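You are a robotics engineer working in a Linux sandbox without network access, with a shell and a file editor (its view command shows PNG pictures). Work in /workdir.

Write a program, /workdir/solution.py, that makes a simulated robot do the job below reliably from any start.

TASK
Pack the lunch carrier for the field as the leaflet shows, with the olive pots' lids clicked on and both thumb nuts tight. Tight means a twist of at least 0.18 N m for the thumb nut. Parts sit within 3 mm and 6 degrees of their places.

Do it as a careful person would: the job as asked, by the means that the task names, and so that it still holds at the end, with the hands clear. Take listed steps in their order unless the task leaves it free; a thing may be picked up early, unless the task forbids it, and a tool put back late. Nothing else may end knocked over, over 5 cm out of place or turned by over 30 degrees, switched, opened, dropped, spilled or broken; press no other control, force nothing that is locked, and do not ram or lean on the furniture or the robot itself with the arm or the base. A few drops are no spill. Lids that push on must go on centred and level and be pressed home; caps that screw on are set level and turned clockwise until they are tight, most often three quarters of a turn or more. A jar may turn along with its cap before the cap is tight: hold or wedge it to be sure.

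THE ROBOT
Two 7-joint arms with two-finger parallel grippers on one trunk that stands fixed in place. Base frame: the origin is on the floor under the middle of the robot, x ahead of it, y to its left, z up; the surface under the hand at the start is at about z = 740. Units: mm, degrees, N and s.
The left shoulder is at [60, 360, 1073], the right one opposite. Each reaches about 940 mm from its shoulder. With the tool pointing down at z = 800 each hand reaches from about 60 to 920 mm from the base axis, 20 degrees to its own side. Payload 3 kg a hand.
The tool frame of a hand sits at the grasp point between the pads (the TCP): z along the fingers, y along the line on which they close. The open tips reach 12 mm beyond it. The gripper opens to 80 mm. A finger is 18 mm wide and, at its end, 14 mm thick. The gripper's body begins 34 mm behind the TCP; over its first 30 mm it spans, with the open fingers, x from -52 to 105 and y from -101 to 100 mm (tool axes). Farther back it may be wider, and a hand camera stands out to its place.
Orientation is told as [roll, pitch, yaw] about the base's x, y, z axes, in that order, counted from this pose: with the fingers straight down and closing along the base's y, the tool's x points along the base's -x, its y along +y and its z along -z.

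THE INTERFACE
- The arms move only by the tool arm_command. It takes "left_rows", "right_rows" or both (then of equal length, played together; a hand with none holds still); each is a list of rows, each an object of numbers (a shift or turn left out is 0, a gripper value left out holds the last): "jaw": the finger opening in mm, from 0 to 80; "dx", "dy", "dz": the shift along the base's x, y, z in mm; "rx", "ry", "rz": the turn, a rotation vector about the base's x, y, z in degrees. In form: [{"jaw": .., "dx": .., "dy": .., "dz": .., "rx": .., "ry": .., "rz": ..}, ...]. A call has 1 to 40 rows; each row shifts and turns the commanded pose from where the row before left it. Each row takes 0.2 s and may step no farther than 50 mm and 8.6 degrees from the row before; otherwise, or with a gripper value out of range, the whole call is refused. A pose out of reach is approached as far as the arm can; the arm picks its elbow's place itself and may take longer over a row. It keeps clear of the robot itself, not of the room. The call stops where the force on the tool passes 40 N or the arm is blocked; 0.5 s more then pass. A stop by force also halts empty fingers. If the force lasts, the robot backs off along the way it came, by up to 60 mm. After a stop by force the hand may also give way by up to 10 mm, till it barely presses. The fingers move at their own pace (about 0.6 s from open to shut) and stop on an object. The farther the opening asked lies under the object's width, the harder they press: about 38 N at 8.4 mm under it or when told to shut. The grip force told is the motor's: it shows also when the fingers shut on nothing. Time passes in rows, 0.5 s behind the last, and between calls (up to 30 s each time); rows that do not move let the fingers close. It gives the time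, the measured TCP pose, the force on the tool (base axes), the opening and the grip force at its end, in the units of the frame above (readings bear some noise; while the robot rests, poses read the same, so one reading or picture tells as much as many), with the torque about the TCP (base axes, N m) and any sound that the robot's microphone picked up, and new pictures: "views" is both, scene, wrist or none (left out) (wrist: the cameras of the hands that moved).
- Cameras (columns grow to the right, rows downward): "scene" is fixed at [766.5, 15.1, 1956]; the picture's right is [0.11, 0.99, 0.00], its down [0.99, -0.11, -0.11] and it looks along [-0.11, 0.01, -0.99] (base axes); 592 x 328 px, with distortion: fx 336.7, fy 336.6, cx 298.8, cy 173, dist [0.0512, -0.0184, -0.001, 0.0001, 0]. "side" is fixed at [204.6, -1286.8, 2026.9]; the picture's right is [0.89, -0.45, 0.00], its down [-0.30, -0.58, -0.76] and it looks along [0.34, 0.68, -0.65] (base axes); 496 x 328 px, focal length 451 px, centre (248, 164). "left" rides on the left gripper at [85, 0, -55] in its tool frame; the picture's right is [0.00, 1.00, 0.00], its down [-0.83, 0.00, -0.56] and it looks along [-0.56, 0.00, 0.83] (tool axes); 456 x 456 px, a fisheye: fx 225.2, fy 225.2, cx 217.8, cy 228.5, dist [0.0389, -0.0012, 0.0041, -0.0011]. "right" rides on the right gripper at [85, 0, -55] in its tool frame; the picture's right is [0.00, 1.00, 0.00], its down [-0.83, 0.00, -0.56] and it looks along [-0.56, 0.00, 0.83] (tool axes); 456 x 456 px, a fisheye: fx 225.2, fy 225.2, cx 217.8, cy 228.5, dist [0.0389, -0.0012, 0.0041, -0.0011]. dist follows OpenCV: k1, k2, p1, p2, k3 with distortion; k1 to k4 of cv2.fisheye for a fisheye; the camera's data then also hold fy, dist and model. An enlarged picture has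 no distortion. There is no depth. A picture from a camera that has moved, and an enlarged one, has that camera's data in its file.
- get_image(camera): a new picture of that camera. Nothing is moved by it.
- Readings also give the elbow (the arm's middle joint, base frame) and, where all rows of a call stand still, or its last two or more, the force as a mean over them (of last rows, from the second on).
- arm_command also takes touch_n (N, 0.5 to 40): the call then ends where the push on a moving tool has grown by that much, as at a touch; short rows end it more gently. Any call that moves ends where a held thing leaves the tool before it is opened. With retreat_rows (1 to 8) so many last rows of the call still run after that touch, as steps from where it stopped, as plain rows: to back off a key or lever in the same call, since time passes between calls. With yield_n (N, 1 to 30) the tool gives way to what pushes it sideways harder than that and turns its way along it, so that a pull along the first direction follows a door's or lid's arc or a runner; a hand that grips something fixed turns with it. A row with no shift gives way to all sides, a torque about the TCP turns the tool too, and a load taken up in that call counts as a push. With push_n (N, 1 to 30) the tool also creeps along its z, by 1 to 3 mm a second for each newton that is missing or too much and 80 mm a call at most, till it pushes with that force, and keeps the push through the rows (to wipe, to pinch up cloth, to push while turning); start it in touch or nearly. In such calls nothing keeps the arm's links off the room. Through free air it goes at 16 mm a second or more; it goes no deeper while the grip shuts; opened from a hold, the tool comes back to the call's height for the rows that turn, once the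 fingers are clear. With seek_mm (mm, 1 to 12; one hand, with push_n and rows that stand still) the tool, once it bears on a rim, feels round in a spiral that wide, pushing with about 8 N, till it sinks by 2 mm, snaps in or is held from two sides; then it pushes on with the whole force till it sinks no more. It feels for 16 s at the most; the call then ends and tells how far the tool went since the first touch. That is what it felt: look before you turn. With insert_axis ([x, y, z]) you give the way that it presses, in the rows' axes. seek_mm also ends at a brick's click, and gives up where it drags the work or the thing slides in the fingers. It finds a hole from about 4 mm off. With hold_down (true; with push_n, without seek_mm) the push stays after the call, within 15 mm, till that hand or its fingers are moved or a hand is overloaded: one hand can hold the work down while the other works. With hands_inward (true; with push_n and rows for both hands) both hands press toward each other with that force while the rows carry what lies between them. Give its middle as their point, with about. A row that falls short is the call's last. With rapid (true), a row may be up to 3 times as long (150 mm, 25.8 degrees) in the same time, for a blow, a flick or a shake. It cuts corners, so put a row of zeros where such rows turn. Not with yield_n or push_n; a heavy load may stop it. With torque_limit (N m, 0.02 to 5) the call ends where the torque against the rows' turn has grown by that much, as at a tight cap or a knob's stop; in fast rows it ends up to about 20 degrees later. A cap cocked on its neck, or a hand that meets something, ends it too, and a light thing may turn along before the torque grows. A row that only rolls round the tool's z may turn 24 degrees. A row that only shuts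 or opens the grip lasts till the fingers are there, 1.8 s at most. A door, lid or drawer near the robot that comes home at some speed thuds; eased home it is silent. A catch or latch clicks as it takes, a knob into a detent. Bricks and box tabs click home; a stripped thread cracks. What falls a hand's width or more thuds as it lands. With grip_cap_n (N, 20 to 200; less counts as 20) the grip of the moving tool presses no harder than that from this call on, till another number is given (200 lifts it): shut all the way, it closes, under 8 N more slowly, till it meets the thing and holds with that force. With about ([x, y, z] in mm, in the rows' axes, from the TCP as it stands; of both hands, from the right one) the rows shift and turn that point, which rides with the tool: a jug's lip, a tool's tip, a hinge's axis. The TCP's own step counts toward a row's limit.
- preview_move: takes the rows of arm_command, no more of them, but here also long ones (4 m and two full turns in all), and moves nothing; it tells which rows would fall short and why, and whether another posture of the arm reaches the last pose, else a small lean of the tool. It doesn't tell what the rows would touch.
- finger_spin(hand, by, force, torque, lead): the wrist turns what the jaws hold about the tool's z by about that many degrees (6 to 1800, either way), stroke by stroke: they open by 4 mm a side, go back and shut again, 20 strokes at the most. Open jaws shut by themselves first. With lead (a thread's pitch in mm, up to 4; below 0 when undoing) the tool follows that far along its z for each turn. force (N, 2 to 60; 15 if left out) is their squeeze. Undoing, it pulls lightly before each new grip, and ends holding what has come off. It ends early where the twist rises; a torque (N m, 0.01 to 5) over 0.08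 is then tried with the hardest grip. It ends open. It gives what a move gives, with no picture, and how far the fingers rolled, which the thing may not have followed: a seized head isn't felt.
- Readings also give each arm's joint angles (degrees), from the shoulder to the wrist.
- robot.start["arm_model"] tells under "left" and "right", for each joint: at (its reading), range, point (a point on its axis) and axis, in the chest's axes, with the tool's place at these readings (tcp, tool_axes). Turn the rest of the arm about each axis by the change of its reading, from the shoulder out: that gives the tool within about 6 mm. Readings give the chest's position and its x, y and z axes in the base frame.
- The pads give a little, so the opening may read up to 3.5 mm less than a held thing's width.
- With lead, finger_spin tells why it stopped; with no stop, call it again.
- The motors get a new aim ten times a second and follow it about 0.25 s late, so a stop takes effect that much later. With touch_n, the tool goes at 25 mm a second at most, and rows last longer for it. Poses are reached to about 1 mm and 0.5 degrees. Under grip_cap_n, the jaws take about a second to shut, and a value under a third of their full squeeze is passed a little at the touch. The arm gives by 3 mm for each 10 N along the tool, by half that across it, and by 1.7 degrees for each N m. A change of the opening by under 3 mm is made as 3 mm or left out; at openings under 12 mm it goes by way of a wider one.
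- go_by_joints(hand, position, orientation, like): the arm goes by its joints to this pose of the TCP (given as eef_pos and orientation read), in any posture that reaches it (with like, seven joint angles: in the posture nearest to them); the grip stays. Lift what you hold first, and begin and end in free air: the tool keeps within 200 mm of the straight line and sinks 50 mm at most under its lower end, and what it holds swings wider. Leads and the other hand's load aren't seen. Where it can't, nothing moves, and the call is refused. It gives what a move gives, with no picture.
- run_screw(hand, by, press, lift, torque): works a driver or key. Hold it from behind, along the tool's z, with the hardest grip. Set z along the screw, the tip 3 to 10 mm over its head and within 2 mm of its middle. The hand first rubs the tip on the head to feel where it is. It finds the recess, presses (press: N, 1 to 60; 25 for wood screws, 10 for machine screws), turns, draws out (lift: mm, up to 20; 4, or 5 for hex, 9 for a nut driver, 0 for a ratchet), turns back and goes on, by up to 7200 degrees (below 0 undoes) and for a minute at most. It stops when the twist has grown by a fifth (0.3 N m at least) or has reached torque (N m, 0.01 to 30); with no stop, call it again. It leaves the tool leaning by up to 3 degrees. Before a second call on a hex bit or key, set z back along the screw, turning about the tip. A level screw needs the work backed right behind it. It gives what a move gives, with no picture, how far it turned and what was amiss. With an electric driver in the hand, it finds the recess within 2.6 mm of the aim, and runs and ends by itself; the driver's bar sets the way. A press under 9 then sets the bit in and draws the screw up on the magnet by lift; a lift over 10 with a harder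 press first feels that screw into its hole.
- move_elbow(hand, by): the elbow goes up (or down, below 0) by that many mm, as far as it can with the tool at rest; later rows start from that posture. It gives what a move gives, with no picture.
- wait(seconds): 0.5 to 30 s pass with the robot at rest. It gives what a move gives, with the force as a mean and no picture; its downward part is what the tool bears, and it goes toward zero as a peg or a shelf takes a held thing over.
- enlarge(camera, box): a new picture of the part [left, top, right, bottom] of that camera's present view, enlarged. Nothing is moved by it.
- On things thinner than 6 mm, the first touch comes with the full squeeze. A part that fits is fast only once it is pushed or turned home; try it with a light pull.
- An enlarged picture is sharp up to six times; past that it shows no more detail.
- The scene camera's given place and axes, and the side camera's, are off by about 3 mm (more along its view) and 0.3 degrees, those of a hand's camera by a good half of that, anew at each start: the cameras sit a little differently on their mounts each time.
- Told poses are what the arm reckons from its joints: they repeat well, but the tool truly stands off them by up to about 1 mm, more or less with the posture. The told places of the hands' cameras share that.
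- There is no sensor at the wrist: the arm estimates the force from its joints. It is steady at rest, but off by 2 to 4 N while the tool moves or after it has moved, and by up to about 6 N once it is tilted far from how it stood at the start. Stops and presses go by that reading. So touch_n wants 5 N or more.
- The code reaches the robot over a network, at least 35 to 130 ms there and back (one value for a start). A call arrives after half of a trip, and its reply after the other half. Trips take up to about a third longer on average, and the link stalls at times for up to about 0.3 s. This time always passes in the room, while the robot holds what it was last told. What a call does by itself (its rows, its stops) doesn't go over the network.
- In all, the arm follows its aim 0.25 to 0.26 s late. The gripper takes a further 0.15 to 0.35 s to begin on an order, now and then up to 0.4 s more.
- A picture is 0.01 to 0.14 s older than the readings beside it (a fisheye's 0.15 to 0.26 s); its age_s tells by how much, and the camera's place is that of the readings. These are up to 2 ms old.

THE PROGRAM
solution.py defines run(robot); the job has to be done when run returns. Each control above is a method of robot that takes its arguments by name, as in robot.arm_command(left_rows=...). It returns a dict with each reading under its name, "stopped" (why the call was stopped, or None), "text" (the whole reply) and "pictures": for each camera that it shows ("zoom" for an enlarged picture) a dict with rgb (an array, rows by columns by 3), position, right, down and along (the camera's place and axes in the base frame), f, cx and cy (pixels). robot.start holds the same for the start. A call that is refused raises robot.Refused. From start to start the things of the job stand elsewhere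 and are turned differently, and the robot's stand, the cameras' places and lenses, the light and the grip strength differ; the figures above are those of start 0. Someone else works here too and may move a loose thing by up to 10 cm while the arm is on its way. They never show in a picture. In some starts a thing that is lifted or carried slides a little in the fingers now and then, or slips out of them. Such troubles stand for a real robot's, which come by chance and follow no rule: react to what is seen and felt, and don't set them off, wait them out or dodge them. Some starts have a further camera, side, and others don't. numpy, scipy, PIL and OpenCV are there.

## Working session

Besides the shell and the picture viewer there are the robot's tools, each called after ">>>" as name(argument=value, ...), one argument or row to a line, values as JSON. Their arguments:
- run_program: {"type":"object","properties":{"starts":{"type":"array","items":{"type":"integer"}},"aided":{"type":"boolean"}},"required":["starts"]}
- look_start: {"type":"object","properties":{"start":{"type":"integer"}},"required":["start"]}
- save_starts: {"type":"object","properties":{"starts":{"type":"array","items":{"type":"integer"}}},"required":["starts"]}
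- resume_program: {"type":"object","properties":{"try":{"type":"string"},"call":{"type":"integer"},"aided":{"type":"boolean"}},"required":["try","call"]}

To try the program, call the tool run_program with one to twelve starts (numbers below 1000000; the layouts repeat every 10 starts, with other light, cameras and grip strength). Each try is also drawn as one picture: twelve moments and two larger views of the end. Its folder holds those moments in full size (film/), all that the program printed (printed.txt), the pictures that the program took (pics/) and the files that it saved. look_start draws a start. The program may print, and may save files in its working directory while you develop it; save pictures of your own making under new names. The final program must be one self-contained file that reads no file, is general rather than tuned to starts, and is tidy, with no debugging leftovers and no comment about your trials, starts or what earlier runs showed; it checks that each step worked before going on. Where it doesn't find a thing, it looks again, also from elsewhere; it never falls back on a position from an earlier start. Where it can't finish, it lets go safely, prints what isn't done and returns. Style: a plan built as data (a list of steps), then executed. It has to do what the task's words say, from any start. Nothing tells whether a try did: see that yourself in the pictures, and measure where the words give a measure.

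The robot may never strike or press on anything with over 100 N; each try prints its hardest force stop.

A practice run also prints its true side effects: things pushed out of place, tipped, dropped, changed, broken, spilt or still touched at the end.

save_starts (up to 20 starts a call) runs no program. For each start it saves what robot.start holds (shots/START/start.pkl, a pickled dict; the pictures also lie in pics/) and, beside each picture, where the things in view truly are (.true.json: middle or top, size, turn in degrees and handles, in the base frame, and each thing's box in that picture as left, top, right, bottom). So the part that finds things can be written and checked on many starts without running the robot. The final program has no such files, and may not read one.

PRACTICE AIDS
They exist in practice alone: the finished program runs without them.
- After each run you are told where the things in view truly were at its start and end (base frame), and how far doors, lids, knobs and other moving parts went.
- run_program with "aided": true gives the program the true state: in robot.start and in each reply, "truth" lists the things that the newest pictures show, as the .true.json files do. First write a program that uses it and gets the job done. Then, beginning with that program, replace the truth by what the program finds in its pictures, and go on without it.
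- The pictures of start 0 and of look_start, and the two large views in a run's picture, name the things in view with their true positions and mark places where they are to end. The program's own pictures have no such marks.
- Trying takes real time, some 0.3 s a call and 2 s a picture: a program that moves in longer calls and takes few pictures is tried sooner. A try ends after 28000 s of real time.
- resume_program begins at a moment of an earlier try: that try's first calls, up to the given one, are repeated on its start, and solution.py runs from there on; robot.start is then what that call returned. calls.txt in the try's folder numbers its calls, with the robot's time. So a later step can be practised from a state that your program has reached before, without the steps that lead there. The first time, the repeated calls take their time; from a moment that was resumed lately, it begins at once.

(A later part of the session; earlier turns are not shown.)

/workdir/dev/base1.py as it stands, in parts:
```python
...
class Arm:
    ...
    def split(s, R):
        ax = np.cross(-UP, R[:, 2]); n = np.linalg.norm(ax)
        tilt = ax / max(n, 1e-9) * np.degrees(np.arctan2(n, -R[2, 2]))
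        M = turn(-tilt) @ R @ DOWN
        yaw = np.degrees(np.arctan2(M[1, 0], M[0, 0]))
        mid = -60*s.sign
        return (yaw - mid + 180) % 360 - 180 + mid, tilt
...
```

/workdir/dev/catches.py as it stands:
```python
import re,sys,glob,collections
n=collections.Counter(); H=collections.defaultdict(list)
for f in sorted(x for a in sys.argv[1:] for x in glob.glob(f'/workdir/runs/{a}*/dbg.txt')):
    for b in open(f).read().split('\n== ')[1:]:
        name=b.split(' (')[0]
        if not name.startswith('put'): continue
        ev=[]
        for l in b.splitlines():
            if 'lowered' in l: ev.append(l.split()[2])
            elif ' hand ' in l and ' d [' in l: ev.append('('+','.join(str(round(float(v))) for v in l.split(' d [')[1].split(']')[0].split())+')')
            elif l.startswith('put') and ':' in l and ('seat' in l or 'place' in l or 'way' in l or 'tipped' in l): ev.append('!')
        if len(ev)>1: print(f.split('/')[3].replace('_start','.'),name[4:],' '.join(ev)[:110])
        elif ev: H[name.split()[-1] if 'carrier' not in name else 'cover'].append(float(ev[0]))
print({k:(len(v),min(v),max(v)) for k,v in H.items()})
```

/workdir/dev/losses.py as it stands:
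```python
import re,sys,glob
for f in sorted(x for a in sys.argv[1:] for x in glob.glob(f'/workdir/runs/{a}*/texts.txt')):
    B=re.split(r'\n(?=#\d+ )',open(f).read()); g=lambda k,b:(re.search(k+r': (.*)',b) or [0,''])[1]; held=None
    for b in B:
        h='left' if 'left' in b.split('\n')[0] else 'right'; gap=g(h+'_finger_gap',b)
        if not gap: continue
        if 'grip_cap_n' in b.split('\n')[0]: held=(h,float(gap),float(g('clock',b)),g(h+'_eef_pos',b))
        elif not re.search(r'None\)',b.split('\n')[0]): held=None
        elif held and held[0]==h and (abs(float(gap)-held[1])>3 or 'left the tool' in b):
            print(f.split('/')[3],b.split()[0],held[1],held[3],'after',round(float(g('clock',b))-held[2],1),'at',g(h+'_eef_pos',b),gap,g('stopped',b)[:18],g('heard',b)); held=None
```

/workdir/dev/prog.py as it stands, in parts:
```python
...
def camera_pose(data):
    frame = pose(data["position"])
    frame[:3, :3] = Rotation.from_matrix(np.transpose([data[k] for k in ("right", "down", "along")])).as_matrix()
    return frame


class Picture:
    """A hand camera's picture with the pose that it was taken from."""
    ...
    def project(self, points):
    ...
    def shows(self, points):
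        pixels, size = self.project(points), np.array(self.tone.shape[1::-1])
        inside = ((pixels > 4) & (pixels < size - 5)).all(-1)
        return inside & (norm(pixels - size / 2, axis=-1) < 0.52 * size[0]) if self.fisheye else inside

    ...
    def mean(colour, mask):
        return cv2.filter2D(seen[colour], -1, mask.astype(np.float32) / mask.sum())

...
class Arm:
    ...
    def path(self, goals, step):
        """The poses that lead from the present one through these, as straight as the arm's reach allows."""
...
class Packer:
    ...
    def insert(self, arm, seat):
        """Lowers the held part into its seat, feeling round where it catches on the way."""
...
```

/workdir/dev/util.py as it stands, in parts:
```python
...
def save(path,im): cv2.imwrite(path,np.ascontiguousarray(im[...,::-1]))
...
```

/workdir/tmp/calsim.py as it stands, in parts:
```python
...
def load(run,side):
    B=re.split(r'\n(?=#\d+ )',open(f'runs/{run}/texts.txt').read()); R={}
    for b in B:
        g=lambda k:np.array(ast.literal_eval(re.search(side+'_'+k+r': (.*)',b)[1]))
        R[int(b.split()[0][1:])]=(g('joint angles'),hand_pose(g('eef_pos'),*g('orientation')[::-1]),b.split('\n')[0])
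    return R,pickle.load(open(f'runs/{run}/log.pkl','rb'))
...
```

>>> run_program(
  starts=[52,51,24,54,68,69,70,71,72,73,74,75],
)

```text
start 52: the program ran to its end; ended at 1905 s after 812 calls; force stops 0; side effects: none; picture: runs/037_start52/film.png
truly, at the start (base frame, mm): carrier frame middle [810.0, 20.0, 835.0], turned -90.0 degrees; red lunch tin middle [852.0, 233.0, 767.0], turned -81.0 degrees; stuffed pepper middle [609.0, 353.0, 759.0], turned -105.0 degrees; stuffed pepper middle [620.0, 273.0, 759.0], turned -85.0 degrees; stuffed pepper middle [611.0, 205.0, 759.0], turned -53.0 degrees; stuffed pepper middle [591.0, 97.0, 759.0], turned -62.0 degrees; blue lunch tin middle [821.0, -187.0, 767.0], turned -95.0 degrees; olive pot middle [598.0, -140.0, 754.0], turned -92.0 degrees; olive pot middle [667.0, -187.0, 754.0], turned -102.0 degrees; cream lunch tin middle [800.0, 452.0, 767.0], turned 24.0 degrees; sesame bread ring middle [618.0, -17.0, 752.0], turned -77.0 degrees; carrier lid middle [832.0, -388.0, 751.0], turned -102.0 degrees; carrier handle middle [710.0, 165.0, 761.0], turned -95.0 degrees; olive pot lid middle [585.0, -273.0, 745.0], turned -94.0 degrees; olive pot lid middle [667.0, -280.0, 745.0], turned -76.0 degrees; thumb nut middle [614.0, -369.0, 746.0], turned -107.0 degrees
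truly, at the end (base frame, mm): carrier frame middle [777.0, 1.0, 835.0], turned -90.0 degrees; red lunch tin middle [777.0, 1.0, 772.0], turned -90.0 degrees; stuffed pepper middle [751.0, 27.0, 771.0], turned -136.0 degrees; stuffed pepper middle [750.0, -24.0, 771.0], turned -112.0 degrees; stuffed pepper middle [804.0, 25.0, 771.0], turned -66.0 degrees; stuffed pepper middle [802.0, -29.0, 771.0], turned -71.0 degrees; blue lunch tin middle [777.0, 1.0, 822.0], turned -90.0 degrees; olive pot middle [777.0, -32.0, 816.0], turned -92.0 degrees; olive pot middle [776.0, 32.0, 816.0], turned -92.0 degrees; cream lunch tin middle [777.0, 1.0, 872.0], turned -90.0 degrees; sesame bread ring middle [778.0, 1.0, 864.0], turned -81.0 degrees; carrier lid middle [778.0, 1.0, 906.0], turned -62.0 degrees; carrier handle middle [777.0, 1.0, 938.0], turned -90.0 degrees; olive pot lid middle [777.0, -32.0, 828.0], turned -78.0 degrees; olive pot lid middle [776.0, 32.0, 828.0], turned -45.0 degrees; thumb nut middle [777.0, -78.0, 928.0], turned -105.0 degrees
put right nut: the thumb nut has left the fingers
calls 812 real 2011 clock 1905.0

start 51: the program ran to its end; ended at 1938 s after 822 calls; force stops 0; side effects: none; picture: runs/037_start51/film.png
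truly, at the start (base frame, mm): carrier frame middle [792.0, 19.0, 835.0], turned -90.0 degrees; red lunch tin middle [891.0, 228.0, 767.0], turned -90.0 degrees; stuffed pepper middle [709.0, 301.0, 759.0], turned -55.0 degrees; stuffed pepper middle [635.0, 285.0, 759.0], turned -104.0 degrees; stuffed pepper middle [582.0, 211.0, 759.0], turned -40.0 degrees; stuffed pepper middle [634.0, 97.0, 759.0], turned -32.0 degrees; blue lunch tin middle [819.0, -190.0, 767.0], turned -90.0 degrees; olive pot middle [635.0, -177.0, 754.0], turned -87.0 degrees; olive pot middle [704.0, -181.0, 754.0], turned -94.0 degrees; cream lunch tin middle [806.0, 446.0, 767.0], turned 20.0 degrees; sesame bread ring middle [646.0, -71.0, 752.0], turned -86.0 degrees; carrier lid middle [854.0, -396.0, 751.0], turned -79.0 degrees; carrier handle middle [700.0, 140.0, 761.0], turned -90.0 degrees; olive pot lid middle [611.0, -271.0, 745.0], turned -55.0 degrees; olive pot lid middle [703.0, -259.0, 745.0], turned -94.0 degrees; thumb nut middle [607.0, -344.0, 746.0], turned -110.0 degrees
truly, at the end (base frame, mm): carrier frame middle [773.0, 4.0, 835.0], turned -88.0 degrees; red lunch tin middle [773.0, 3.0, 772.0], turned -87.0 degrees; stuffed pepper middle [748.0, -25.0, 771.0], turned -92.0 degrees; stuffed pepper middle [746.0, 27.0, 771.0], turned -126.0 degrees; stuffed pepper middle [799.0, 31.0, 771.0], turned -47.0 degrees; stuffed pepper middle [801.0, -21.0, 771.0], turned -39.0 degrees; blue lunch tin middle [773.0, 3.0, 822.0], turned -88.0 degrees; olive pot middle [775.0, -28.0, 816.0], turned -80.0 degrees; olive pot middle [773.0, 33.0, 816.0], turned -113.0 degrees; cream lunch tin middle [774.0, 4.0, 872.0], turned -88.0 degrees; sesame bread ring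 middle [773.0, 5.0, 864.0], turned -96.0 degrees; carrier lid middle [775.0, 4.0, 906.0], turned -37.0 degrees; carrier handle middle [774.0, 3.0, 938.0], turned -88.0 degrees; olive pot lid middle [775.0, -28.0, 828.0], turned -33.0 degrees; olive pot lid middle [773.0, 33.0, 828.0], turned -77.0 degrees; thumb nut middle [776.0, -75.0, 928.0], turned -103.0 degrees
put right pot's lid: the pot lid has been moved
calls 822 real 1998 clock 1937.5

start 24: the program ran to its end; ended at 1965 s after 842 calls; force stops 0; side effects: none; picture: runs/037_start24/film.png
truly, at the start (base frame, mm): carrier frame middle [811.0, 20.0, 835.0], turned -92.0 degrees; red lunch tin middle [803.0, 230.0, 767.0], turned -89.0 degrees; stuffed pepper middle [644.0, 360.0, 759.0], turned -63.0 degrees; stuffed pepper middle [606.0, 291.0, 759.0], turned -78.0 degrees; stuffed pepper middle [624.0, 222.0, 759.0], turned -23.0 degrees; stuffed pepper middle [606.0, 144.0, 759.0], turned -30.0 degrees; blue lunch tin middle [819.0, -191.0, 767.0], turned -88.0 degrees; olive pot middle [601.0, -173.0, 754.0], turned -62.0 degrees; olive pot middle [700.0, -204.0, 754.0], turned -83.0 degrees; cream lunch tin middle [797.0, 435.0, 767.0], turned -16.0 degrees; sesame bread ring middle [654.0, -45.0, 752.0], turned -117.0 degrees; carrier lid middle [819.0, -373.0, 751.0], turned -88.0 degrees; carrier handle middle [687.0, 176.0, 761.0], turned -93.0 degrees; olive pot lid middle [592.0, -314.0, 745.0], turned -94.0 degrees; olive pot lid middle [703.0, -291.0, 745.0], turned -93.0 degrees; thumb nut middle [715.0, -421.0, 746.0], turned -88.0 degrees
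truly, at the end (base frame, mm): carrier frame middle [778.0, 2.0, 835.0], turned -92.0 degrees; red lunch tin middle [778.0, 3.0, 772.0], turned -92.0 degrees; stuffed pepper middle [754.0, 30.0, 771.0], turned -89.0 degrees; stuffed pepper middle [752.0, -22.0, 771.0], turned -100.0 degrees; stuffed pepper middle [806.0, 28.0, 771.0], turned -34.0 degrees; stuffed pepper middle [803.0, -25.0, 771.0], turned -37.0 degrees; blue lunch tin middle [778.0, 2.0, 822.0], turned -91.0 degrees; olive pot middle [778.0, -29.0, 816.0], turned -59.0 degrees; olive pot middle [778.0, 34.0, 816.0], turned -70.0 degrees; cream lunch tin middle [779.0, 2.0, 872.0], turned -92.0 degrees; sesame bread ring middle [780.0, 2.0, 864.0], turned -124.0 degrees; carrier lid middle [780.0, 2.0, 906.0], turned -44.0 degrees; carrier handle middle [779.0, 3.0, 938.0], turned -92.0 degrees; olive pot lid middle [778.0, 34.0, 828.0], turned -64.0 degrees; thumb nut middle [776.0, -77.0, 928.0], turned -71.0 degrees; thumb nut middle [781.0, 81.0, 928.0], turned -48.0 degrees
put cream tin: the cream tin has been moved
calls 842 real 1994 clock 1965.4

start 54: the program ran to its end; ended at 2043 s after 863 calls; force stops 0; side effects: none; picture: runs/037_start54/film.png
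truly, at the start (base frame, mm): carrier frame middle [811.0, 20.0, 835.0], turned -92.0 degrees; red lunch tin middle [803.0, 230.0, 767.0], turned -89.0 degrees; stuffed pepper middle [644.0, 360.0, 759.0], turned -63.0 degrees; stuffed pepper middle [606.0, 291.0, 759.0], turned -78.0 degrees; stuffed pepper middle [624.0, 222.0, 759.0], turned -23.0 degrees; stuffed pepper middle [606.0, 144.0, 759.0], turned -30.0 degrees; blue lunch tin middle [819.0, -191.0, 767.0], turned -88.0 degrees; olive pot middle [601.0, -173.0, 754.0], turned -62.0 degrees; olive pot middle [700.0, -204.0, 754.0], turned -83.0 degrees; cream lunch tin middle [797.0, 435.0, 767.0], turned -16.0 degrees; sesame bread ring middle [654.0, -45.0, 752.0], turned -117.0 degrees; carrier lid middle [819.0, -373.0, 751.0], turned -88.0 degrees; carrier handle middle [687.0, 176.0, 761.0], turned -93.0 degrees; olive pot lid middle [592.0, -314.0, 745.0], turned -94.0 degrees; olive pot lid middle [703.0, -291.0, 745.0], turned -93.0 degrees; thumb nut middle [715.0, -421.0, 746.0], turned -88.0 degrees
truly, at the end (base frame, mm): carrier frame middle [777.0, 1.0, 835.0], turned -92.0 degrees; red lunch tin middle [776.0, 1.0, 772.0], turned -92.0 degrees; stuffed pepper middle [751.0, 28.0, 771.0], turned -90.0 degrees; stuffed pepper middle [751.0, -24.0, 771.0], turned -95.0 degrees; stuffed pepper middle [804.0, 26.0, 771.0], turned -35.0 degrees; stuffed pepper middle [801.0, -26.0, 771.0], turned -61.0 degrees; blue lunch tin middle [776.0, 0.0, 822.0], turned -92.0 degrees; olive pot middle [775.0, -31.0, 816.0], turned -61.0 degrees; olive pot middle [777.0, 32.0, 816.0], turned -71.0 degrees; cream lunch tin middle [777.0, 0.0, 872.0], turned -92.0 degrees; sesame bread ring middle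 [777.0, 0.0, 864.0], turned -115.0 degrees; carrier lid middle [777.0, 0.0, 906.0], turned -41.0 degrees; carrier handle middle [776.0, 1.0, 938.0], turned -92.0 degrees; olive pot lid middle [775.0, -31.0, 828.0], turned -77.0 degrees; olive pot lid middle [777.0, 32.0, 828.0], turned -71.0 degrees; thumb nut middle [774.0, -78.0, 928.0], turned -70.0 degrees
put far right pepper: the pepper meets nothing in its seat
put carrier lid: the carrier lid has left the fingers
calls 863 real 2050 clock 2042.6

start 68: the program ran to its end; ended at 2018 s after 848 calls; force stops 0; side effects: none; picture: runs/037_start68/film.png
truly, at the start (base frame, mm): carrier frame middle [810.0, 20.0, 835.0], turned -90.0 degrees; red lunch tin middle [850.0, 239.0, 767.0], turned -105.0 degrees; stuffed pepper middle [581.0, 349.0, 759.0], turned -68.0 degrees; stuffed pepper middle [685.0, 327.0, 759.0], turned -92.0 degrees; stuffed pepper middle [642.0, 201.0, 759.0], turned -18.0 degrees; stuffed pepper middle [656.0, 118.0, 759.0], turned -3.0 degrees; blue lunch tin middle [815.0, -180.0, 767.0], turned -90.0 degrees; olive pot middle [620.0, -189.0, 754.0], turned -116.0 degrees; olive pot middle [693.0, -177.0, 754.0], turned -92.0 degrees; cream lunch tin middle [854.0, 439.0, 767.0], turned -1.0 degrees; sesame bread ring middle [630.0, -59.0, 752.0], turned -105.0 degrees; carrier lid middle [812.0, -395.0, 751.0], turned -92.0 degrees; carrier handle middle [707.0, 122.0, 761.0], turned -91.0 degrees; olive pot lid middle [584.0, -268.0, 745.0], turned -89.0 degrees; olive pot lid middle [675.0, -272.0, 745.0], turned -81.0 degrees; thumb nut middle [604.0, -370.0, 746.0], turned -114.0 degrees
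truly, at the end (base frame, mm): carrier frame middle [777.0, 2.0, 835.0], turned -88.0 degrees; red lunch tin middle [777.0, 2.0, 772.0], turned -88.0 degrees; stuffed pepper middle [750.0, 27.0, 771.0], turned -95.0 degrees; stuffed pepper middle [753.0, -24.0, 771.0], turned -122.0 degrees; stuffed pepper middle [802.0, 29.0, 771.0], turned -25.0 degrees; stuffed pepper middle [806.0, -24.0, 771.0], turned -13.0 degrees; blue lunch tin middle [778.0, 2.0, 822.0], turned -88.0 degrees; olive pot middle [776.0, 34.0, 816.0], turned -46.0 degrees; cream lunch tin middle [778.0, 2.0, 872.0], turned -88.0 degrees; sesame bread ring middle [778.0, 2.0, 864.0], turned -112.0 degrees; carrier lid middle [779.0, 2.0, 906.0], turned -46.0 degrees; carrier handle middle [777.0, 1.0, 938.0], turned -88.0 degrees; olive pot lid middle [776.0, 34.0, 828.0], turned -60.0 degrees; thumb nut middle [774.0, 81.0, 928.0], turned -81.0 degrees; thumb nut middle [780.0, -77.0, 928.0], turned -58.0 degrees
centre left pot's lid: the pot had been pushed off its seat
put left nut: the thumb nut has left the fingers
put left nut: the thumb nut has left the fingers
calls 848 real 2019 clock 2018.4

start 69: the program ran to its end; ended at 2195 s after 974 calls; force stops 0; side effects: none; picture: runs/037_start69/film.png
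truly, at the start (base frame, mm): carrier frame middle [824.0, 20.0, 835.0], turned -91.0 degrees; red lunch tin middle [830.0, 220.0, 767.0], turned -90.0 degrees; stuffed pepper middle [616.0, 360.0, 759.0], turned -78.0 degrees; stuffed pepper middle [586.0, 289.0, 759.0], turned -58.0 degrees; stuffed pepper middle [587.0, 206.0, 759.0], turned -29.0 degrees; stuffed pepper middle [592.0, 106.0, 759.0], turned -55.0 degrees; blue lunch tin middle [823.0, -191.0, 767.0], turned -92.0 degrees; olive pot middle [594.0, -184.0, 754.0], turned -66.0 degrees; olive pot middle [687.0, -193.0, 754.0], turned -96.0 degrees; cream lunch tin middle [847.0, 437.0, 767.0], turned 34.0 degrees; sesame bread ring middle [661.0, -37.0, 752.0], turned -75.0 degrees; carrier lid middle [842.0, -400.0, 751.0], turned -83.0 degrees; carrier handle middle [694.0, 163.0, 761.0], turned -77.0 degrees; olive pot lid middle [600.0, -293.0, 745.0], turned -57.0 degrees; olive pot lid middle [692.0, -267.0, 745.0], turned -93.0 degrees; thumb nut middle [645.0, -375.0, 746.0], turned -105.0 degrees
truly, at the end (base frame, mm): carrier frame middle [783.0, 5.0, 835.0], turned -91.0 degrees; red lunch tin middle [783.0, 6.0, 772.0], turned -90.0 degrees; stuffed pepper middle [757.0, -20.0, 771.0], turned -83.0 degrees; stuffed pepper middle [808.0, 32.0, 771.0], turned -39.0 degrees; stuffed pepper middle [809.0, -20.0, 771.0], turned -61.0 degrees; blue lunch tin middle [784.0, 6.0, 822.0], turned -91.0 degrees; olive pot middle [784.0, -25.0, 816.0], turned -62.0 degrees; olive pot middle [784.0, 38.0, 816.0], turned -82.0 degrees; cream lunch tin middle [784.0, 5.0, 872.0], turned -91.0 degrees; sesame bread ring middle [785.0, 6.0, 864.0], turned -81.0 degrees; carrier lid middle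 [785.0, 6.0, 906.0], turned -48.0 degrees; carrier handle middle [784.0, 6.0, 938.0], turned -91.0 degrees; olive pot lid middle [784.0, -25.0, 828.0], turned -42.0 degrees; olive pot lid middle [784.0, 38.0, 828.0], turned -66.0 degrees; thumb nut middle [782.0, -74.0, 928.0], turned -106.0 degrees; thumb nut middle [784.0, 84.0, 928.0], turned -62.0 degrees
 red tin: the red tin has been moved
put left pot's lid: the pot lid has left the fingers
put left pot's lid: the pot lid doesn't go into its seat
put carrier lid: the carrier lid has left the fingers
calls 974 real 2166 clock 2194.7

start 70: the program ran to its end; ended at 1845 s after 768 calls; force stops 0; side effects: none; picture: runs/037_start70/film.png
truly, at the start (base frame, mm): carrier frame middle [810.0, 20.0, 835.0], turned -90.0 degrees; red lunch tin middle [911.0, 245.0, 767.0], turned -75.0 degrees; stuffed pepper middle [596.0, 341.0, 759.0], turned -81.0 degrees; stuffed pepper middle [594.0, 273.0, 759.0], turned -66.0 degrees; stuffed pepper middle [615.0, 200.0, 759.0], turned -50.0 degrees; stuffed pepper middle [697.0, 73.0, 759.0], turned -11.0 degrees; blue lunch tin middle [819.0, -183.0, 767.0], turned -94.0 degrees; olive pot middle [623.0, -159.0, 754.0], turned -91.0 degrees; olive pot middle [705.0, -142.0, 754.0], turned -98.0 degrees; cream lunch tin middle [784.0, 453.0, 767.0], turned 1.0 degrees; sesame bread ring middle [639.0, -29.0, 752.0], turned -78.0 degrees; carrier lid middle [821.0, -373.0, 751.0], turned -99.0 degrees; carrier handle middle [741.0, 219.0, 761.0], turned -64.0 degrees; olive pot lid middle [605.0, -294.0, 745.0], turned -93.0 degrees; olive pot lid middle [688.0, -289.0, 745.0], turned -112.0 degrees; thumb nut middle [607.0, -391.0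, 746.0], turned -78.0 degrees
truly, at the end (base frame, mm): carrier frame middle [780.0, 1.0, 835.0], turned -90.0 degrees; red lunch tin middle [779.0, 1.0, 772.0], turned -90.0 degrees; stuffed pepper middle [753.0, 26.0, 771.0], turned -106.0 degrees; stuffed pepper middle [753.0, -25.0, 771.0], turned -85.0 degrees; stuffed pepper middle [805.0, 28.0, 771.0], turned -59.0 degrees; stuffed pepper middle [806.0, -24.0, 771.0], turned -16.0 degrees; blue lunch tin middle [780.0, 1.0, 822.0], turned -89.0 degrees; olive pot middle [780.0, -30.0, 816.0], turned -91.0 degrees; olive pot middle [779.0, 32.0, 816.0], turned -88.0 degrees; cream lunch tin middle [780.0, 1.0, 872.0], turned -90.0 degrees; sesame bread ring middle [782.0, 2.0, 864.0], turned -88.0 degrees; carrier lid middle [780.0, 1.0, 906.0], turned -59.0 degrees; carrier handle middle [780.0, 1.0, 938.0], turned -90.0 degrees; olive pot lid middle [780.0, -30.0, 828.0], turned -79.0 degrees; olive pot lid middle [779.0, 32.0, 828.0], turned -91.0 degrees; thumb nut middle [780.0, -78.0, 928.0], turned -55.0 degrees

calls 768 real 1864 clock 1844.6

start 71: the program ran to its end; ended at 2191 s after 931 calls; force stops 0; side effects: none; picture: runs/037_start71/film.png
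truly, at the start (base frame, mm): carrier frame middle [792.0, 19.0, 835.0], turned -90.0 degrees; red lunch tin middle [891.0, 228.0, 767.0], turned -90.0 degrees; stuffed pepper middle [709.0, 301.0, 759.0], turned -55.0 degrees; stuffed pepper middle [635.0, 285.0, 759.0], turned -104.0 degrees; stuffed pepper middle [582.0, 211.0, 759.0], turned -40.0 degrees; stuffed pepper middle [634.0, 97.0, 759.0], turned -32.0 degrees; blue lunch tin middle [819.0, -190.0, 767.0], turned -90.0 degrees; olive pot middle [635.0, -177.0, 754.0], turned -87.0 degrees; olive pot middle [704.0, -181.0, 754.0], turned -94.0 degrees; cream lunch tin middle [806.0, 446.0, 767.0], turned 20.0 degrees; sesame bread ring middle [646.0, -71.0, 752.0], turned -86.0 degrees; carrier lid middle [854.0, -396.0, 751.0], turned -79.0 degrees; carrier handle middle [700.0, 140.0, 761.0], turned -90.0 degrees; olive pot lid middle [611.0, -271.0, 745.0], turned -55.0 degrees; olive pot lid middle [703.0, -259.0, 745.0], turned -94.0 degrees; thumb nut middle [607.0, -344.0, 746.0], turned -110.0 degrees
truly, at the end (base frame, mm): carrier frame middle [778.0, 5.0, 835.0], turned -92.0 degrees; red lunch tin middle [778.0, 5.0, 772.0], turned -92.0 degrees; stuffed pepper middle [807.0, 30.0, 771.0], turned -52.0 degrees; stuffed pepper middle [803.0, -22.0, 771.0], turned -39.0 degrees; blue lunch tin middle [779.0, 5.0, 822.0], turned -92.0 degrees; olive pot middle [778.0, -27.0, 816.0], turned -81.0 degrees; olive pot middle [780.0, 36.0, 816.0], turned -21.0 degrees; cream lunch tin middle [779.0, 5.0, 872.0], turned -92.0 degrees; sesame bread ring middle [780.0, 5.0, 864.0], turned -84.0 degrees; carrier lid middle [781.0, 5.0, 906.0], turned -41.0 degrees; carrier handle middle [779.0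, 6.0, 938.0], turned -92.0 degrees; olive pot lid middle [778.0, -27.0, 828.0], turned -42.0 degrees; olive pot lid middle [780.0, 36.0, 828.0], turned -75.0 degrees; thumb nut middle [775.0, -74.0, 928.0], turned -100.0 degrees; thumb nut middle [782.0, 84.0, 928.0], turned -55.0 degrees
e fingers
put blue tin: the blue tin has left the fingers
put cream tin: the cream tin has been moved
put cream tin: the cream tin has left the fingers
put left nut: the thumb nut has left the fingers
calls 931 real 2134 clock 2190.8

start 72: the program ran to its end; ended at 1840 s after 766 calls; force stops 0; side effects: none; picture: runs/037_start72/film.png
truly, at the start (base frame, mm): carrier frame middle [810.0, 20.0, 835.0], turned -90.0 degrees; red lunch tin middle [852.0, 233.0, 767.0], turned -81.0 degrees; stuffed pepper middle [609.0, 353.0, 759.0], turned -105.0 degrees; stuffed pepper middle [620.0, 273.0, 759.0], turned -85.0 degrees; stuffed pepper middle [611.0, 205.0, 759.0], turned -53.0 degrees; stuffed pepper middle [591.0, 97.0, 759.0], turned -62.0 degrees; blue lunch tin middle [821.0, -187.0, 767.0], turned -95.0 degrees; olive pot middle [598.0, -140.0, 754.0], turned -92.0 degrees; olive pot middle [667.0, -187.0, 754.0], turned -102.0 degrees; cream lunch tin middle [800.0, 452.0, 767.0], turned 24.0 degrees; sesame bread ring middle [618.0, -17.0, 752.0], turned -77.0 degrees; carrier lid middle [832.0, -388.0, 751.0], turned -102.0 degrees; carrier handle middle [710.0, 165.0, 761.0], turned -95.0 degrees; olive pot lid middle [585.0, -273.0, 745.0], turned -94.0 degrees; olive pot lid middle [667.0, -280.0, 745.0], turned -76.0 degrees; thumb nut middle [614.0, -369.0, 746.0], turned -107.0 degrees
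truly, at the end (base frame, mm): carrier frame middle [779.0, 3.0, 835.0], turned -89.0 degrees; red lunch tin middle [778.0, 3.0, 772.0], turned -89.0 degrees; stuffed pepper middle [754.0, -24.0, 771.0], turned -104.0 degrees; stuffed pepper middle [804.0, 30.0, 771.0], turned -62.0 degrees; stuffed pepper middle [805.0, -22.0, 771.0], turned -65.0 degrees; blue lunch tin middle [780.0, 3.0, 822.0], turned -88.0 degrees; olive pot middle [780.0, -28.0, 816.0], turned -90.0 degrees; olive pot middle [778.0, 35.0, 816.0], turned -91.0 degrees; cream lunch tin middle [779.0, 3.0, 872.0], turned -88.0 degrees; sesame bread ring middle [780.0, 4.0, 864.0], turned -66.0 degrees; carrier lid middle [780.0, 3.0, 906.0], turned -60.0 degrees; carrier handle middle [779.0, 4.0, 938.0], turned -89.0 degrees; olive pot lid middle [780.0, -28.0, 828.0], turned -82.0 degrees; olive pot lid middle [778.0, 35.0, 828.0], turned -74.0 degrees; thumb nut middle [781.0, -76.0, 928.0], turned -103.0 degrees; thumb nut middle [777.0, 82.0, 928.0], turned -38.0 degrees

calls 766 real 1923 clock 1840.1

start 73: the program ran to its end; ended at 1854 s after 775 calls; force stops 0; side effects: none; picture: runs/037_start73/film.png
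truly, at the start (base frame, mm): carrier frame middle [810.0, 20.0, 835.0], turned -90.0 degrees; red lunch tin middle [816.0, 222.0, 767.0], turned -88.0 degrees; stuffed pepper middle [666.0, 391.0, 759.0], turned -69.0 degrees; stuffed pepper middle [604.0, 282.0, 759.0], turned -31.0 degrees; stuffed pepper middle [696.0, 285.0, 759.0], turned -55.0 degrees; stuffed pepper middle [610.0, 135.0, 759.0], turned -61.0 degrees; blue lunch tin middle [819.0, -182.0, 767.0], turned -88.0 degrees; olive pot middle [620.0, -208.0, 754.0], turned -96.0 degrees; olive pot middle [697.0, -189.0, 754.0], turned -96.0 degrees; cream lunch tin middle [815.0, 455.0, 767.0], turned 8.0 degrees; sesame bread ring middle [658.0, -61.0, 752.0], turned -60.0 degrees; carrier lid middle [838.0, -392.0, 751.0], turned -87.0 degrees; carrier handle middle [683.0, 135.0, 761.0], turned -95.0 degrees; olive pot lid middle [603.0, -310.0, 745.0], turned -98.0 degrees; olive pot lid middle [684.0, -292.0, 745.0], turned -83.0 degrees; thumb nut middle [637.0, -426.0, 746.0], turned -122.0 degrees
truly, at the end (base frame, mm): carrier frame middle [778.0, 3.0, 835.0], turned -90.0 degrees; red lunch tin middle [778.0, 3.0, 772.0], turned -90.0 degrees; stuffed pepper middle [751.0, 30.0, 771.0], turned -97.0 degrees; stuffed pepper middle [751.0, -23.0, 771.0], turned -54.0 degrees; stuffed pepper middle [804.0, 30.0, 771.0], turned -75.0 degrees; stuffed pepper middle [804.0, -23.0, 771.0], turned -65.0 degrees; blue lunch tin middle [778.0, 3.0, 822.0], turned -90.0 degrees; olive pot middle [778.0, -29.0, 816.0], turned -90.0 degrees; olive pot middle [778.0, 34.0, 816.0], turned -81.0 degrees; cream lunch tin middle [779.0, 3.0, 872.0], turned -90.0 degrees; sesame bread ring middle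 [779.0, 3.0, 864.0], turned -75.0 degrees; carrier lid middle [779.0, 3.0, 906.0], turned -47.0 degrees; carrier handle middle [778.0, 3.0, 938.0], turned -90.0 degrees; olive pot lid middle [778.0, -29.0, 828.0], turned -83.0 degrees; olive pot lid middle [778.0, 34.0, 828.0], turned -62.0 degrees; thumb nut middle [778.0, -76.0, 928.0], turned -105.0 degrees

calls 775 real 1886 clock 1853.6

start 74: the program ran to its end; ended at 2004 s after 815 calls; force stops 0; side effects: none; picture: runs/037_start74/film.png
truly, at the start (base frame, mm): carrier frame middle [811.0, 20.0, 835.0], turned -92.0 degrees; red lunch tin middle [803.0, 230.0, 767.0], turned -89.0 degrees; stuffed pepper middle [644.0, 360.0, 759.0], turned -63.0 degrees; stuffed pepper middle [606.0, 291.0, 759.0], turned -78.0 degrees; stuffed pepper middle [624.0, 222.0, 759.0], turned -23.0 degrees; stuffed pepper middle [606.0, 144.0, 759.0], turned -30.0 degrees; blue lunch tin middle [819.0, -191.0, 767.0], turned -88.0 degrees; olive pot middle [601.0, -173.0, 754.0], turned -62.0 degrees; olive pot middle [700.0, -204.0, 754.0], turned -83.0 degrees; cream lunch tin middle [797.0, 435.0, 767.0], turned -16.0 degrees; sesame bread ring middle [654.0, -45.0, 752.0], turned -117.0 degrees; carrier lid middle [819.0, -373.0, 751.0], turned -88.0 degrees; carrier handle middle [687.0, 176.0, 761.0], turned -93.0 degrees; olive pot lid middle [592.0, -314.0, 745.0], turned -94.0 degrees; olive pot lid middle [703.0, -291.0, 745.0], turned -93.0 degrees; thumb nut middle [715.0, -421.0, 746.0], turned -88.0 degrees
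truly, at the end (base frame, mm): carrier frame middle [777.0, 3.0, 835.0], turned -92.0 degrees; red lunch tin middle [777.0, 4.0, 772.0], turned -92.0 degrees; stuffed pepper middle [752.0, 30.0, 771.0], turned -90.0 degrees; stuffed pepper middle [751.0, -22.0, 771.0], turned -99.0 degrees; stuffed pepper middle [804.0, 29.0, 771.0], turned -34.0 degrees; stuffed pepper middle [801.0, -22.0, 771.0], turned -37.0 degrees; blue lunch tin middle [778.0, 3.0, 822.0], turned -92.0 degrees; olive pot middle [777.0, -27.0, 816.0], turned -54.0 degrees; olive pot middle [779.0, 33.0, 816.0], turned -69.0 degrees; cream lunch tin middle [778.0, 3.0, 872.0], turned -92.0 degrees; sesame bread ring middle [779.0, 3.0, 864.0], turned -133.0 degrees; carrier lid middle [779.0, 3.0, 906.0], turned -45.0 degrees; carrier handle middle [777.0, 3.0, 938.0], turned -92.0 degrees; olive pot lid middle [777.0, -27.0, 828.0], turned -76.0 degrees; olive pot lid middle [779.0, 33.0, 828.0], turned -69.0 degrees; thumb nut middle [774.0, -76.0, 928.0], turned -71.0 degrees
put red tin: the red tin has left the fingers
calls 815 real 2004 clock 2003.7

start 75: the program ran to its end; ended at 1959 s after 815 calls; force stops 0; side effects: none; picture: runs/037_start75/film.png
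truly, at the start (base frame, mm): carrier frame middle [810.0, 20.0, 835.0], turned -90.0 degrees; red lunch tin middle [846.0, 258.0, 767.0], turned -85.0 degrees; stuffed pepper middle [630.0, 368.0, 759.0], turned -96.0 degrees; stuffed pepper middle [600.0, 299.0, 759.0], turned -102.0 degrees; stuffed pepper middle [692.0, 299.0, 759.0], turned -72.0 degrees; stuffed pepper middle [630.0, 137.0, 759.0], turned -48.0 degrees; blue lunch tin middle [848.0, -185.0, 767.0], turned -88.0 degrees; olive pot middle [631.0, -198.0, 754.0], turned -91.0 degrees; olive pot middle [732.0, -204.0, 754.0], turned -107.0 degrees; cream lunch tin middle [789.0, 454.0, 767.0], turned 10.0 degrees; sesame bread ring middle [660.0, -50.0, 752.0], turned -105.0 degrees; carrier lid middle [802.0, -393.0, 751.0], turned -89.0 degrees; carrier handle middle [700.0, 131.0, 761.0], turned -81.0 degrees; olive pot lid middle [599.0, -290.0, 745.0], turned -99.0 degrees; olive pot lid middle [688.0, -298.0, 745.0], turned -89.0 degrees; thumb nut middle [635.0, -412.0, 746.0], turned -109.0 degrees
truly, at the end (base frame, mm): carrier frame middle [776.0, 1.0, 835.0], turned -88.0 degrees; red lunch tin middle [776.0, 1.0, 772.0], turned -88.0 degrees; stuffed pepper middle [750.0, 26.0, 771.0], turned -124.0 degrees; stuffed pepper middle [751.0, -26.0, 771.0], turned -124.0 degrees; stuffed pepper middle [801.0, 29.0, 771.0], turned -89.0 degrees; blue lunch tin middle [776.0, 1.0, 822.0], turned -88.0 degrees; olive pot middle [777.0, -31.0, 816.0], turned -85.0 degrees; olive pot middle [775.0, 33.0, 816.0], turned -90.0 degrees; cream lunch tin middle [777.0, 1.0, 872.0], turned -88.0 degrees; carrier lid middle [778.0, 1.0, 906.0], turned -47.0 degrees; carrier handle middle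 [777.0, 1.0, 938.0], turned 92.0 degrees; olive pot lid middle [777.0, -31.0, 828.0], turned -82.0 degrees; olive pot lid middle [775.0, 33.0, 828.0], turned -66.0 degrees; thumb nut middle [779.0, -78.0, 928.0], turned -103.0 degrees; thumb nut middle [774.0, 80.0, 928.0], turned -53.0 degrees

calls 815 real 1949 clock 1959.2
```

```bash
cd /workdir; mkdir -p tmp/src_037 && cp src/* tmp/src_037/; ls runs/037_start69; for d in runs/037_*; do echo "== $d: $(head -c 700 $d/printed.txt | tr '\n' '|')"; done; ls dev
```

```text
calls.txt
dbg.txt
film
film.png
log.pkl
pics
printed.txt
snaps.pkl
solution.py
texts.txt
== runs/037_start24: put cream tin: the cream tin has been moved|calls 842 real 1994 clock 1965.4|
== runs/037_start51: put right pot's lid: the pot lid has been moved|calls 822 real 1998 clock 1937.5|
== runs/037_start52: put right nut: the thumb nut has left the fingers|calls 812 real 2011 clock 1905.0|
== runs/037_start54: put far right pepper: the pepper meets nothing in its seat|put carrier lid: the carrier lid has left the fingers|calls 863 real 2050 clock 2042.6|
== runs/037_start68: centre left pot's lid: the pot had been pushed off its seat|put left nut: the thumb nut has left the fingers|put left nut: the thumb nut has left the fingers|calls 848 real 2019 clock 2018.4|
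== runs/037_start69:  red tin: the red tin has been moved|put left pot's lid: the pot lid has left the fingers|put left pot's lid: the pot lid doesn't go into its seat|put carrier lid: the carrier lid has left the fingers|calls 974 real 2166 clock 2194.7|
== runs/037_start70: |calls 768 real 1864 clock 1844.6|
== runs/037_start71: e fingers|put blue tin: the blue tin has left the fingers|put cream tin: the cream tin has been moved|put cream tin: the cream tin has left the fingers|put left nut: the thumb nut has left the fingers|calls 931 real 2134 clock 2190.8|
== runs/037_start72: |calls 766 real 1923 clock 1840.1|
== runs/037_start73: |calls 775 real 1886 clock 1853.6|
== runs/037_start74: put red tin: the red tin has left the fingers|calls 815 real 2004 clock 2003.7|
== runs/037_start75: |calls 815 real 1949 clock 1959.2|
aid.py
base0.py
base1.py
build.sh
cal0.py
catches.py
core1.py
crop.py
data.py
debug.py
drops.py
fake.py
fit.py
geo.py
geo2.py
inject.py
lg.sh
losses.py
mont.py
prog.py
raw.py
resume.py
see.py
show.py
slides.py
spins.py
sub.py
t.py
tq.py
tx.py
util.py
vis.py
```

```bash
cd /workdir && python3 dev/losses.py 037; python3 dev/catches.py 037 | head -30
```

```text
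037_start52 #695 24.5 [614.9, -369.1, 756.4] after 2.7 at [667.7, -272.0, 774.9] 12.6  
037_start54 #557 25.5 [817.4, -373.0, 762.5] after 2.6 at [808.2, -288.3, 782.1] 16.3  
037_start68 #594 26.2 [571.0, 221.8, 756.3] after 2.8 at [653.9, 164.5, 774.5] 15.4  
037_start68 #620 26.2 [611.7, 198.4, 756.2] after 3.0 at [686.8, 145.7, 796.7] 10.8  
037_start69 #362 54.0 [690.8, -273.2, 755.5] after 3.1 at [665.5, -139.0, 812.8] 46.1  
037_start69 #661 25.4 [841.8, -399.5, 764.5] after 2.5 at [827.6, -301.7, 782.5] 15.6  
037_start71 #228 4.8 [761.3, -215.0, 787.9] after 2.6 at [752.1, -183.8, 924.5] 0.0  
037_start71 #255 4.8 [710.4, -169.0, 788.1] after 1.3 at [709.1, -168.7, 831.7] 0.0  
037_start71 #504 4.8 [849.2, 323.1, 788.1] after 2.8 at [841.5, 307.1, 906.2] 0.0  thud
037_start71 #708 26.0 [572.9, 221.5, 755.7] after 3.7 at [711.8, 128.0, 889.8] 10.4  
037_start74 #74 4.6 [743.8, 254.0, 788.0] after 3.1 at [744.8, 223.7, 994.1] 0.0  thud
037.24 left pot's lid 3.1 0.4
037.24 left nut -0.5 -0.1
037.51 red tin 130.6 0.3
037.51 left nut 0.3 -0.2
037.51 right nut 2.6 0.4
037.52 cream tin 32.1 33.8 32.5 -0.5
037.52 handle 10.9 5.0 11.9 7.8 -0.5
037.52 left nut -0.4 0.4
037.54 far right pepper -2.7 ! -3.8 0.4
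037.54 left nut 0.3 -0.3
037.68 right pot's lid 2.9 -0.2
037.68 left nut -0.1 0.1
037.69 left pot's lid 3.0 5.6 2.6 1.7 6.6 5.0 4.8 6.6 1.8 4.4 6.1 ! 3.6 0.8
037.69 cream tin 33.2 32.2 32.3 30.8 31.8 32.5 1.2
037.69 left nut 0.1 0.6
037.70 left nut -0.0 0.0
037.71 blue tin 82.1 80.3 82.1 82.6 -0.0
037.71 bread 0.0 0.1
037.71 left nut -0.3 0.1
037.72 blue tin 3.0 -0.0
037.72 left nut 0.7 0.2
037.73 left nut -0.6 0.2
037.74 left nut -0.3 -0.1
037.75 left nut -0.5 -0.4
{'tin': (31, -0.6, 1.4), 'pepper': (47, -1.8, 1.4), 'pot': (24, -0.7, 0.9), 'lid': (21, -0.6, 1.0), 'bread': (11, -1.4, 1.0), 'cover': (12, -1.2, 1.8), 'handle': (11, -1.2, 0.3), 'nut': (11, -0.8, 0.6)}
```

```bash
cd /workdir && ls shots | tr '\n' ' '; ls shots/51 shots/51/pics; python3 - <<'E'
import json,glob
f=sorted(glob.glob('/workdir/shots/51/pics/*scene*.true.json'))[0]
d=json.load(open(f))
L=d if isinstance(d,list) else d.get('things',d)
for t in L: print({k:v for k,v in t.items() if k in('name','middle','size','turn')} )
E
ls tmp | tr '\n' ' '
```

```text
0 1 10 11 12 13 14 15 16 17 18 19 2 3 4 5 51 6 7 8 9 shots/51:
pics
start.pkl

shots/51/pics:
000_left.json
000_left.png
000_left.true.json
000_right.json
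000_right.png
000_right.true.json
000_scene.json
000_scene.png
000_scene.true.json
000_side.json
000_side.png
000_side.true.json
{'name': 'carrier frame', 'size': [182.0, 128.0, 190.0]}
{'name': 'red lunch tin', 'size': [181.0, 133.0, 54.0]}
{'name': 'stuffed pepper', 'size': [41.0, 41.0, 38.0]}
{'name': 'stuffed pepper', 'size': [41.0, 41.0, 38.0]}
{'name': 'stuffed pepper', 'size': [41.0, 41.0, 38.0]}
{'name': 'stuffed pepper', 'size': [41.0, 41.0, 38.0]}
{'name': 'blue lunch tin', 'size': [181.0, 133.0, 54.0]}
{'name': 'olive pot', 'size': [48.0, 48.0, 28.0]}
{'name': 'olive pot', 'size': [48.0, 48.0, 28.0]}
{'name': 'cream lunch tin', 'size': [181.0, 133.0, 54.0]}
{'name': 'sesame bread ring', 'size': [106.0, 106.0, 24.0]}
{'name': 'carrier lid', 'size': [132.0, 132.0, 22.0]}
{'name': 'carrier handle', 'size': [182.0, 24.0, 42.0]}
{'name': 'olive pot lid', 'size': [56.0, 56.0, 10.0]}
{'name': 'olive pot lid', 'size': [56.0, 56.0, 10.0]}
{'name': 'thumb nut', 'size': [27.0, 27.0, 13.0]}
a.png b.png base.py c.png c.py cal51.py cal51b.py cal51c.py calsim.py f.py fh.py h.py ih.py inj_cfg.py log.pkl m.png m_any.png m_any2.png m_cw+any.png m_cw.png m_mix.png mk.py mounts.pkl nutturn.py p.py reach.py resume_state.py s.py s2.py s3.py s4.py scenes.png seek.py seek2.py short.py sol_028.py spots.pkl src_024 src_028 src_032 src_034 src_037 t.py t1.py t2.py t3.py t4.py t5.py t6.py t7.py t8.py t_carry.py t_room.py t_room2.py v.py v2.py 
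```

```bash
cd /workdir && cat > tmp/leaf.py <<'E'
import sys,glob,json; sys.path.insert(0,'/workdir/dev')
from prog import *
from PIL import Image
ims=[]
for run in ['037_start70','037_start71','037_start72','037_start73','037_start74','037_start75','034_start66','034_start67','037_start68','037_start69']:
    f=sorted(glob.glob(f'/workdir/runs/{run}/film/*'))
    if not ims: print([x.split('/')[-1] for x in f]); print(sorted(glob.glob(f'/workdir/runs/{run}/pics/*.png'))[:14])
    ims.append(0)
E
python3 tmp/leaf.py
```

```text
['00_0s.png', '01_66s.png', '02_112s.png', '03_183s.png', '04_289s.png', '05_456s.png', '06_624s.png', '07_862s.png', '08_1063s.png', '09_1316s.png', '10_1543s.png', '11_1845s.png']
['/workdir/runs/037_start70/pics/000_left.png', '/workdir/runs/037_start70/pics/000_right.png', '/workdir/runs/037_start70/pics/000_scene.png', '/workdir/runs/037_start70/pics/000_side.png', '/workdir/runs/037_start70/pics/005_right.png', '/workdir/runs/037_start70/pics/007_right.png', '/workdir/runs/037_start70/pics/011_left.png', '/workdir/runs/037_start70/pics/014_left.png', '/workdir/runs/037_start70/pics/019_right.png', '/workdir/runs/037_start70/pics/020_zoom.png', '/workdir/runs/037_start70/pics/022_zoom.png', '/workdir/runs/037_start70/pics/026_zoom.png', '/workdir/runs/037_start70/pics/028_zoom.png', '/workdir/runs/037_start70/pics/032_zoom.png']
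```

View /workdir/runs/037_start69/film.png

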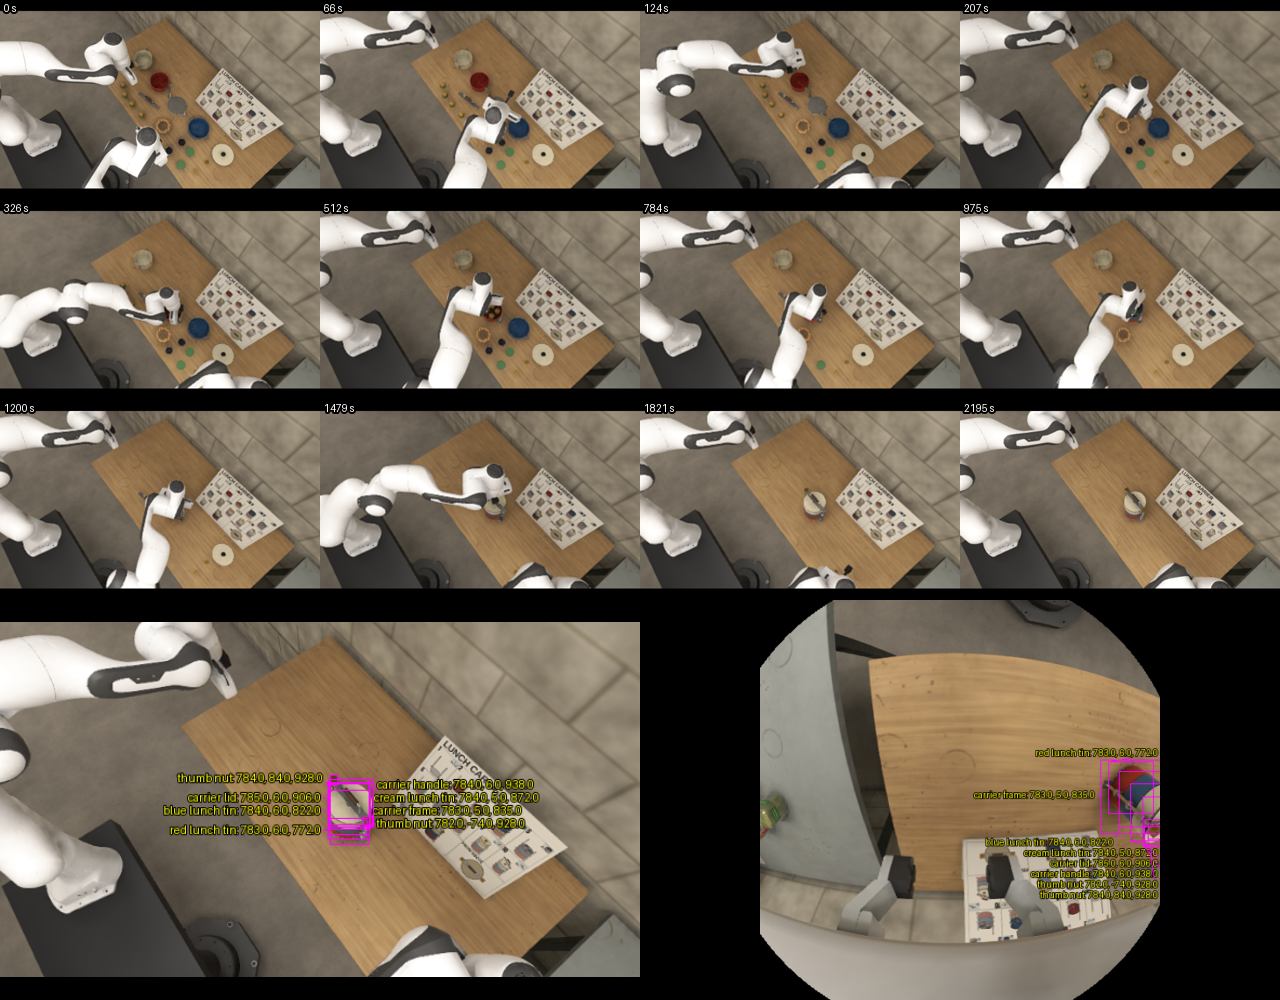

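```bash
cd /workdir && cat > tmp/leaf.py <<'E'
import sys,glob,json; sys.path.insert(0,'/workdir/dev')
from prog import *
from PIL import Image
ims=[]
for run in ['037_start70','037_start71','037_start72','037_start73','037_start74','037_start75','034_start66','034_start67','037_start68','037_start69']:
    best=None
    g=np.array([[[1200-i*1.2,200-j*1.2*1.5,740+ (300-i*1.2)*0.45] for j in range(330)] for i in range(250)])
    for f in sorted(glob.glob(f'/workdir/runs/{run}/pics/*_right.json')+glob.glob(f'/workdir/runs/{run}/pics/*_left.json')):
        d=json.load(open(f)); d['rgb']=np.zeros((456,456,3),np.uint8); p=Picture(d,camera_pose(d))
        s=g[::20,::20]; px=p.project(s); sc=(p.shows(s)&(px[...,1]<300)).mean()
        if best is None or sc>best[0]: best=(sc,f,p)
    rgb=np.array(Image.open(best[1][:-4]+'png').convert('RGB'))
    ims.append(cv2.remap(rgb,best[2].project(g).astype(np.float32),None,cv2.INTER_CUBIC))
Image.fromarray(np.vstack([np.hstack(ims[:4]),np.hstack(ims[4:8]),np.hstack(ims[8:]+[0*ims[0]]*2)])).save('/workdir/tmp/m.png')
E
python3 tmp/leaf.py
```

```text
(no output)
```

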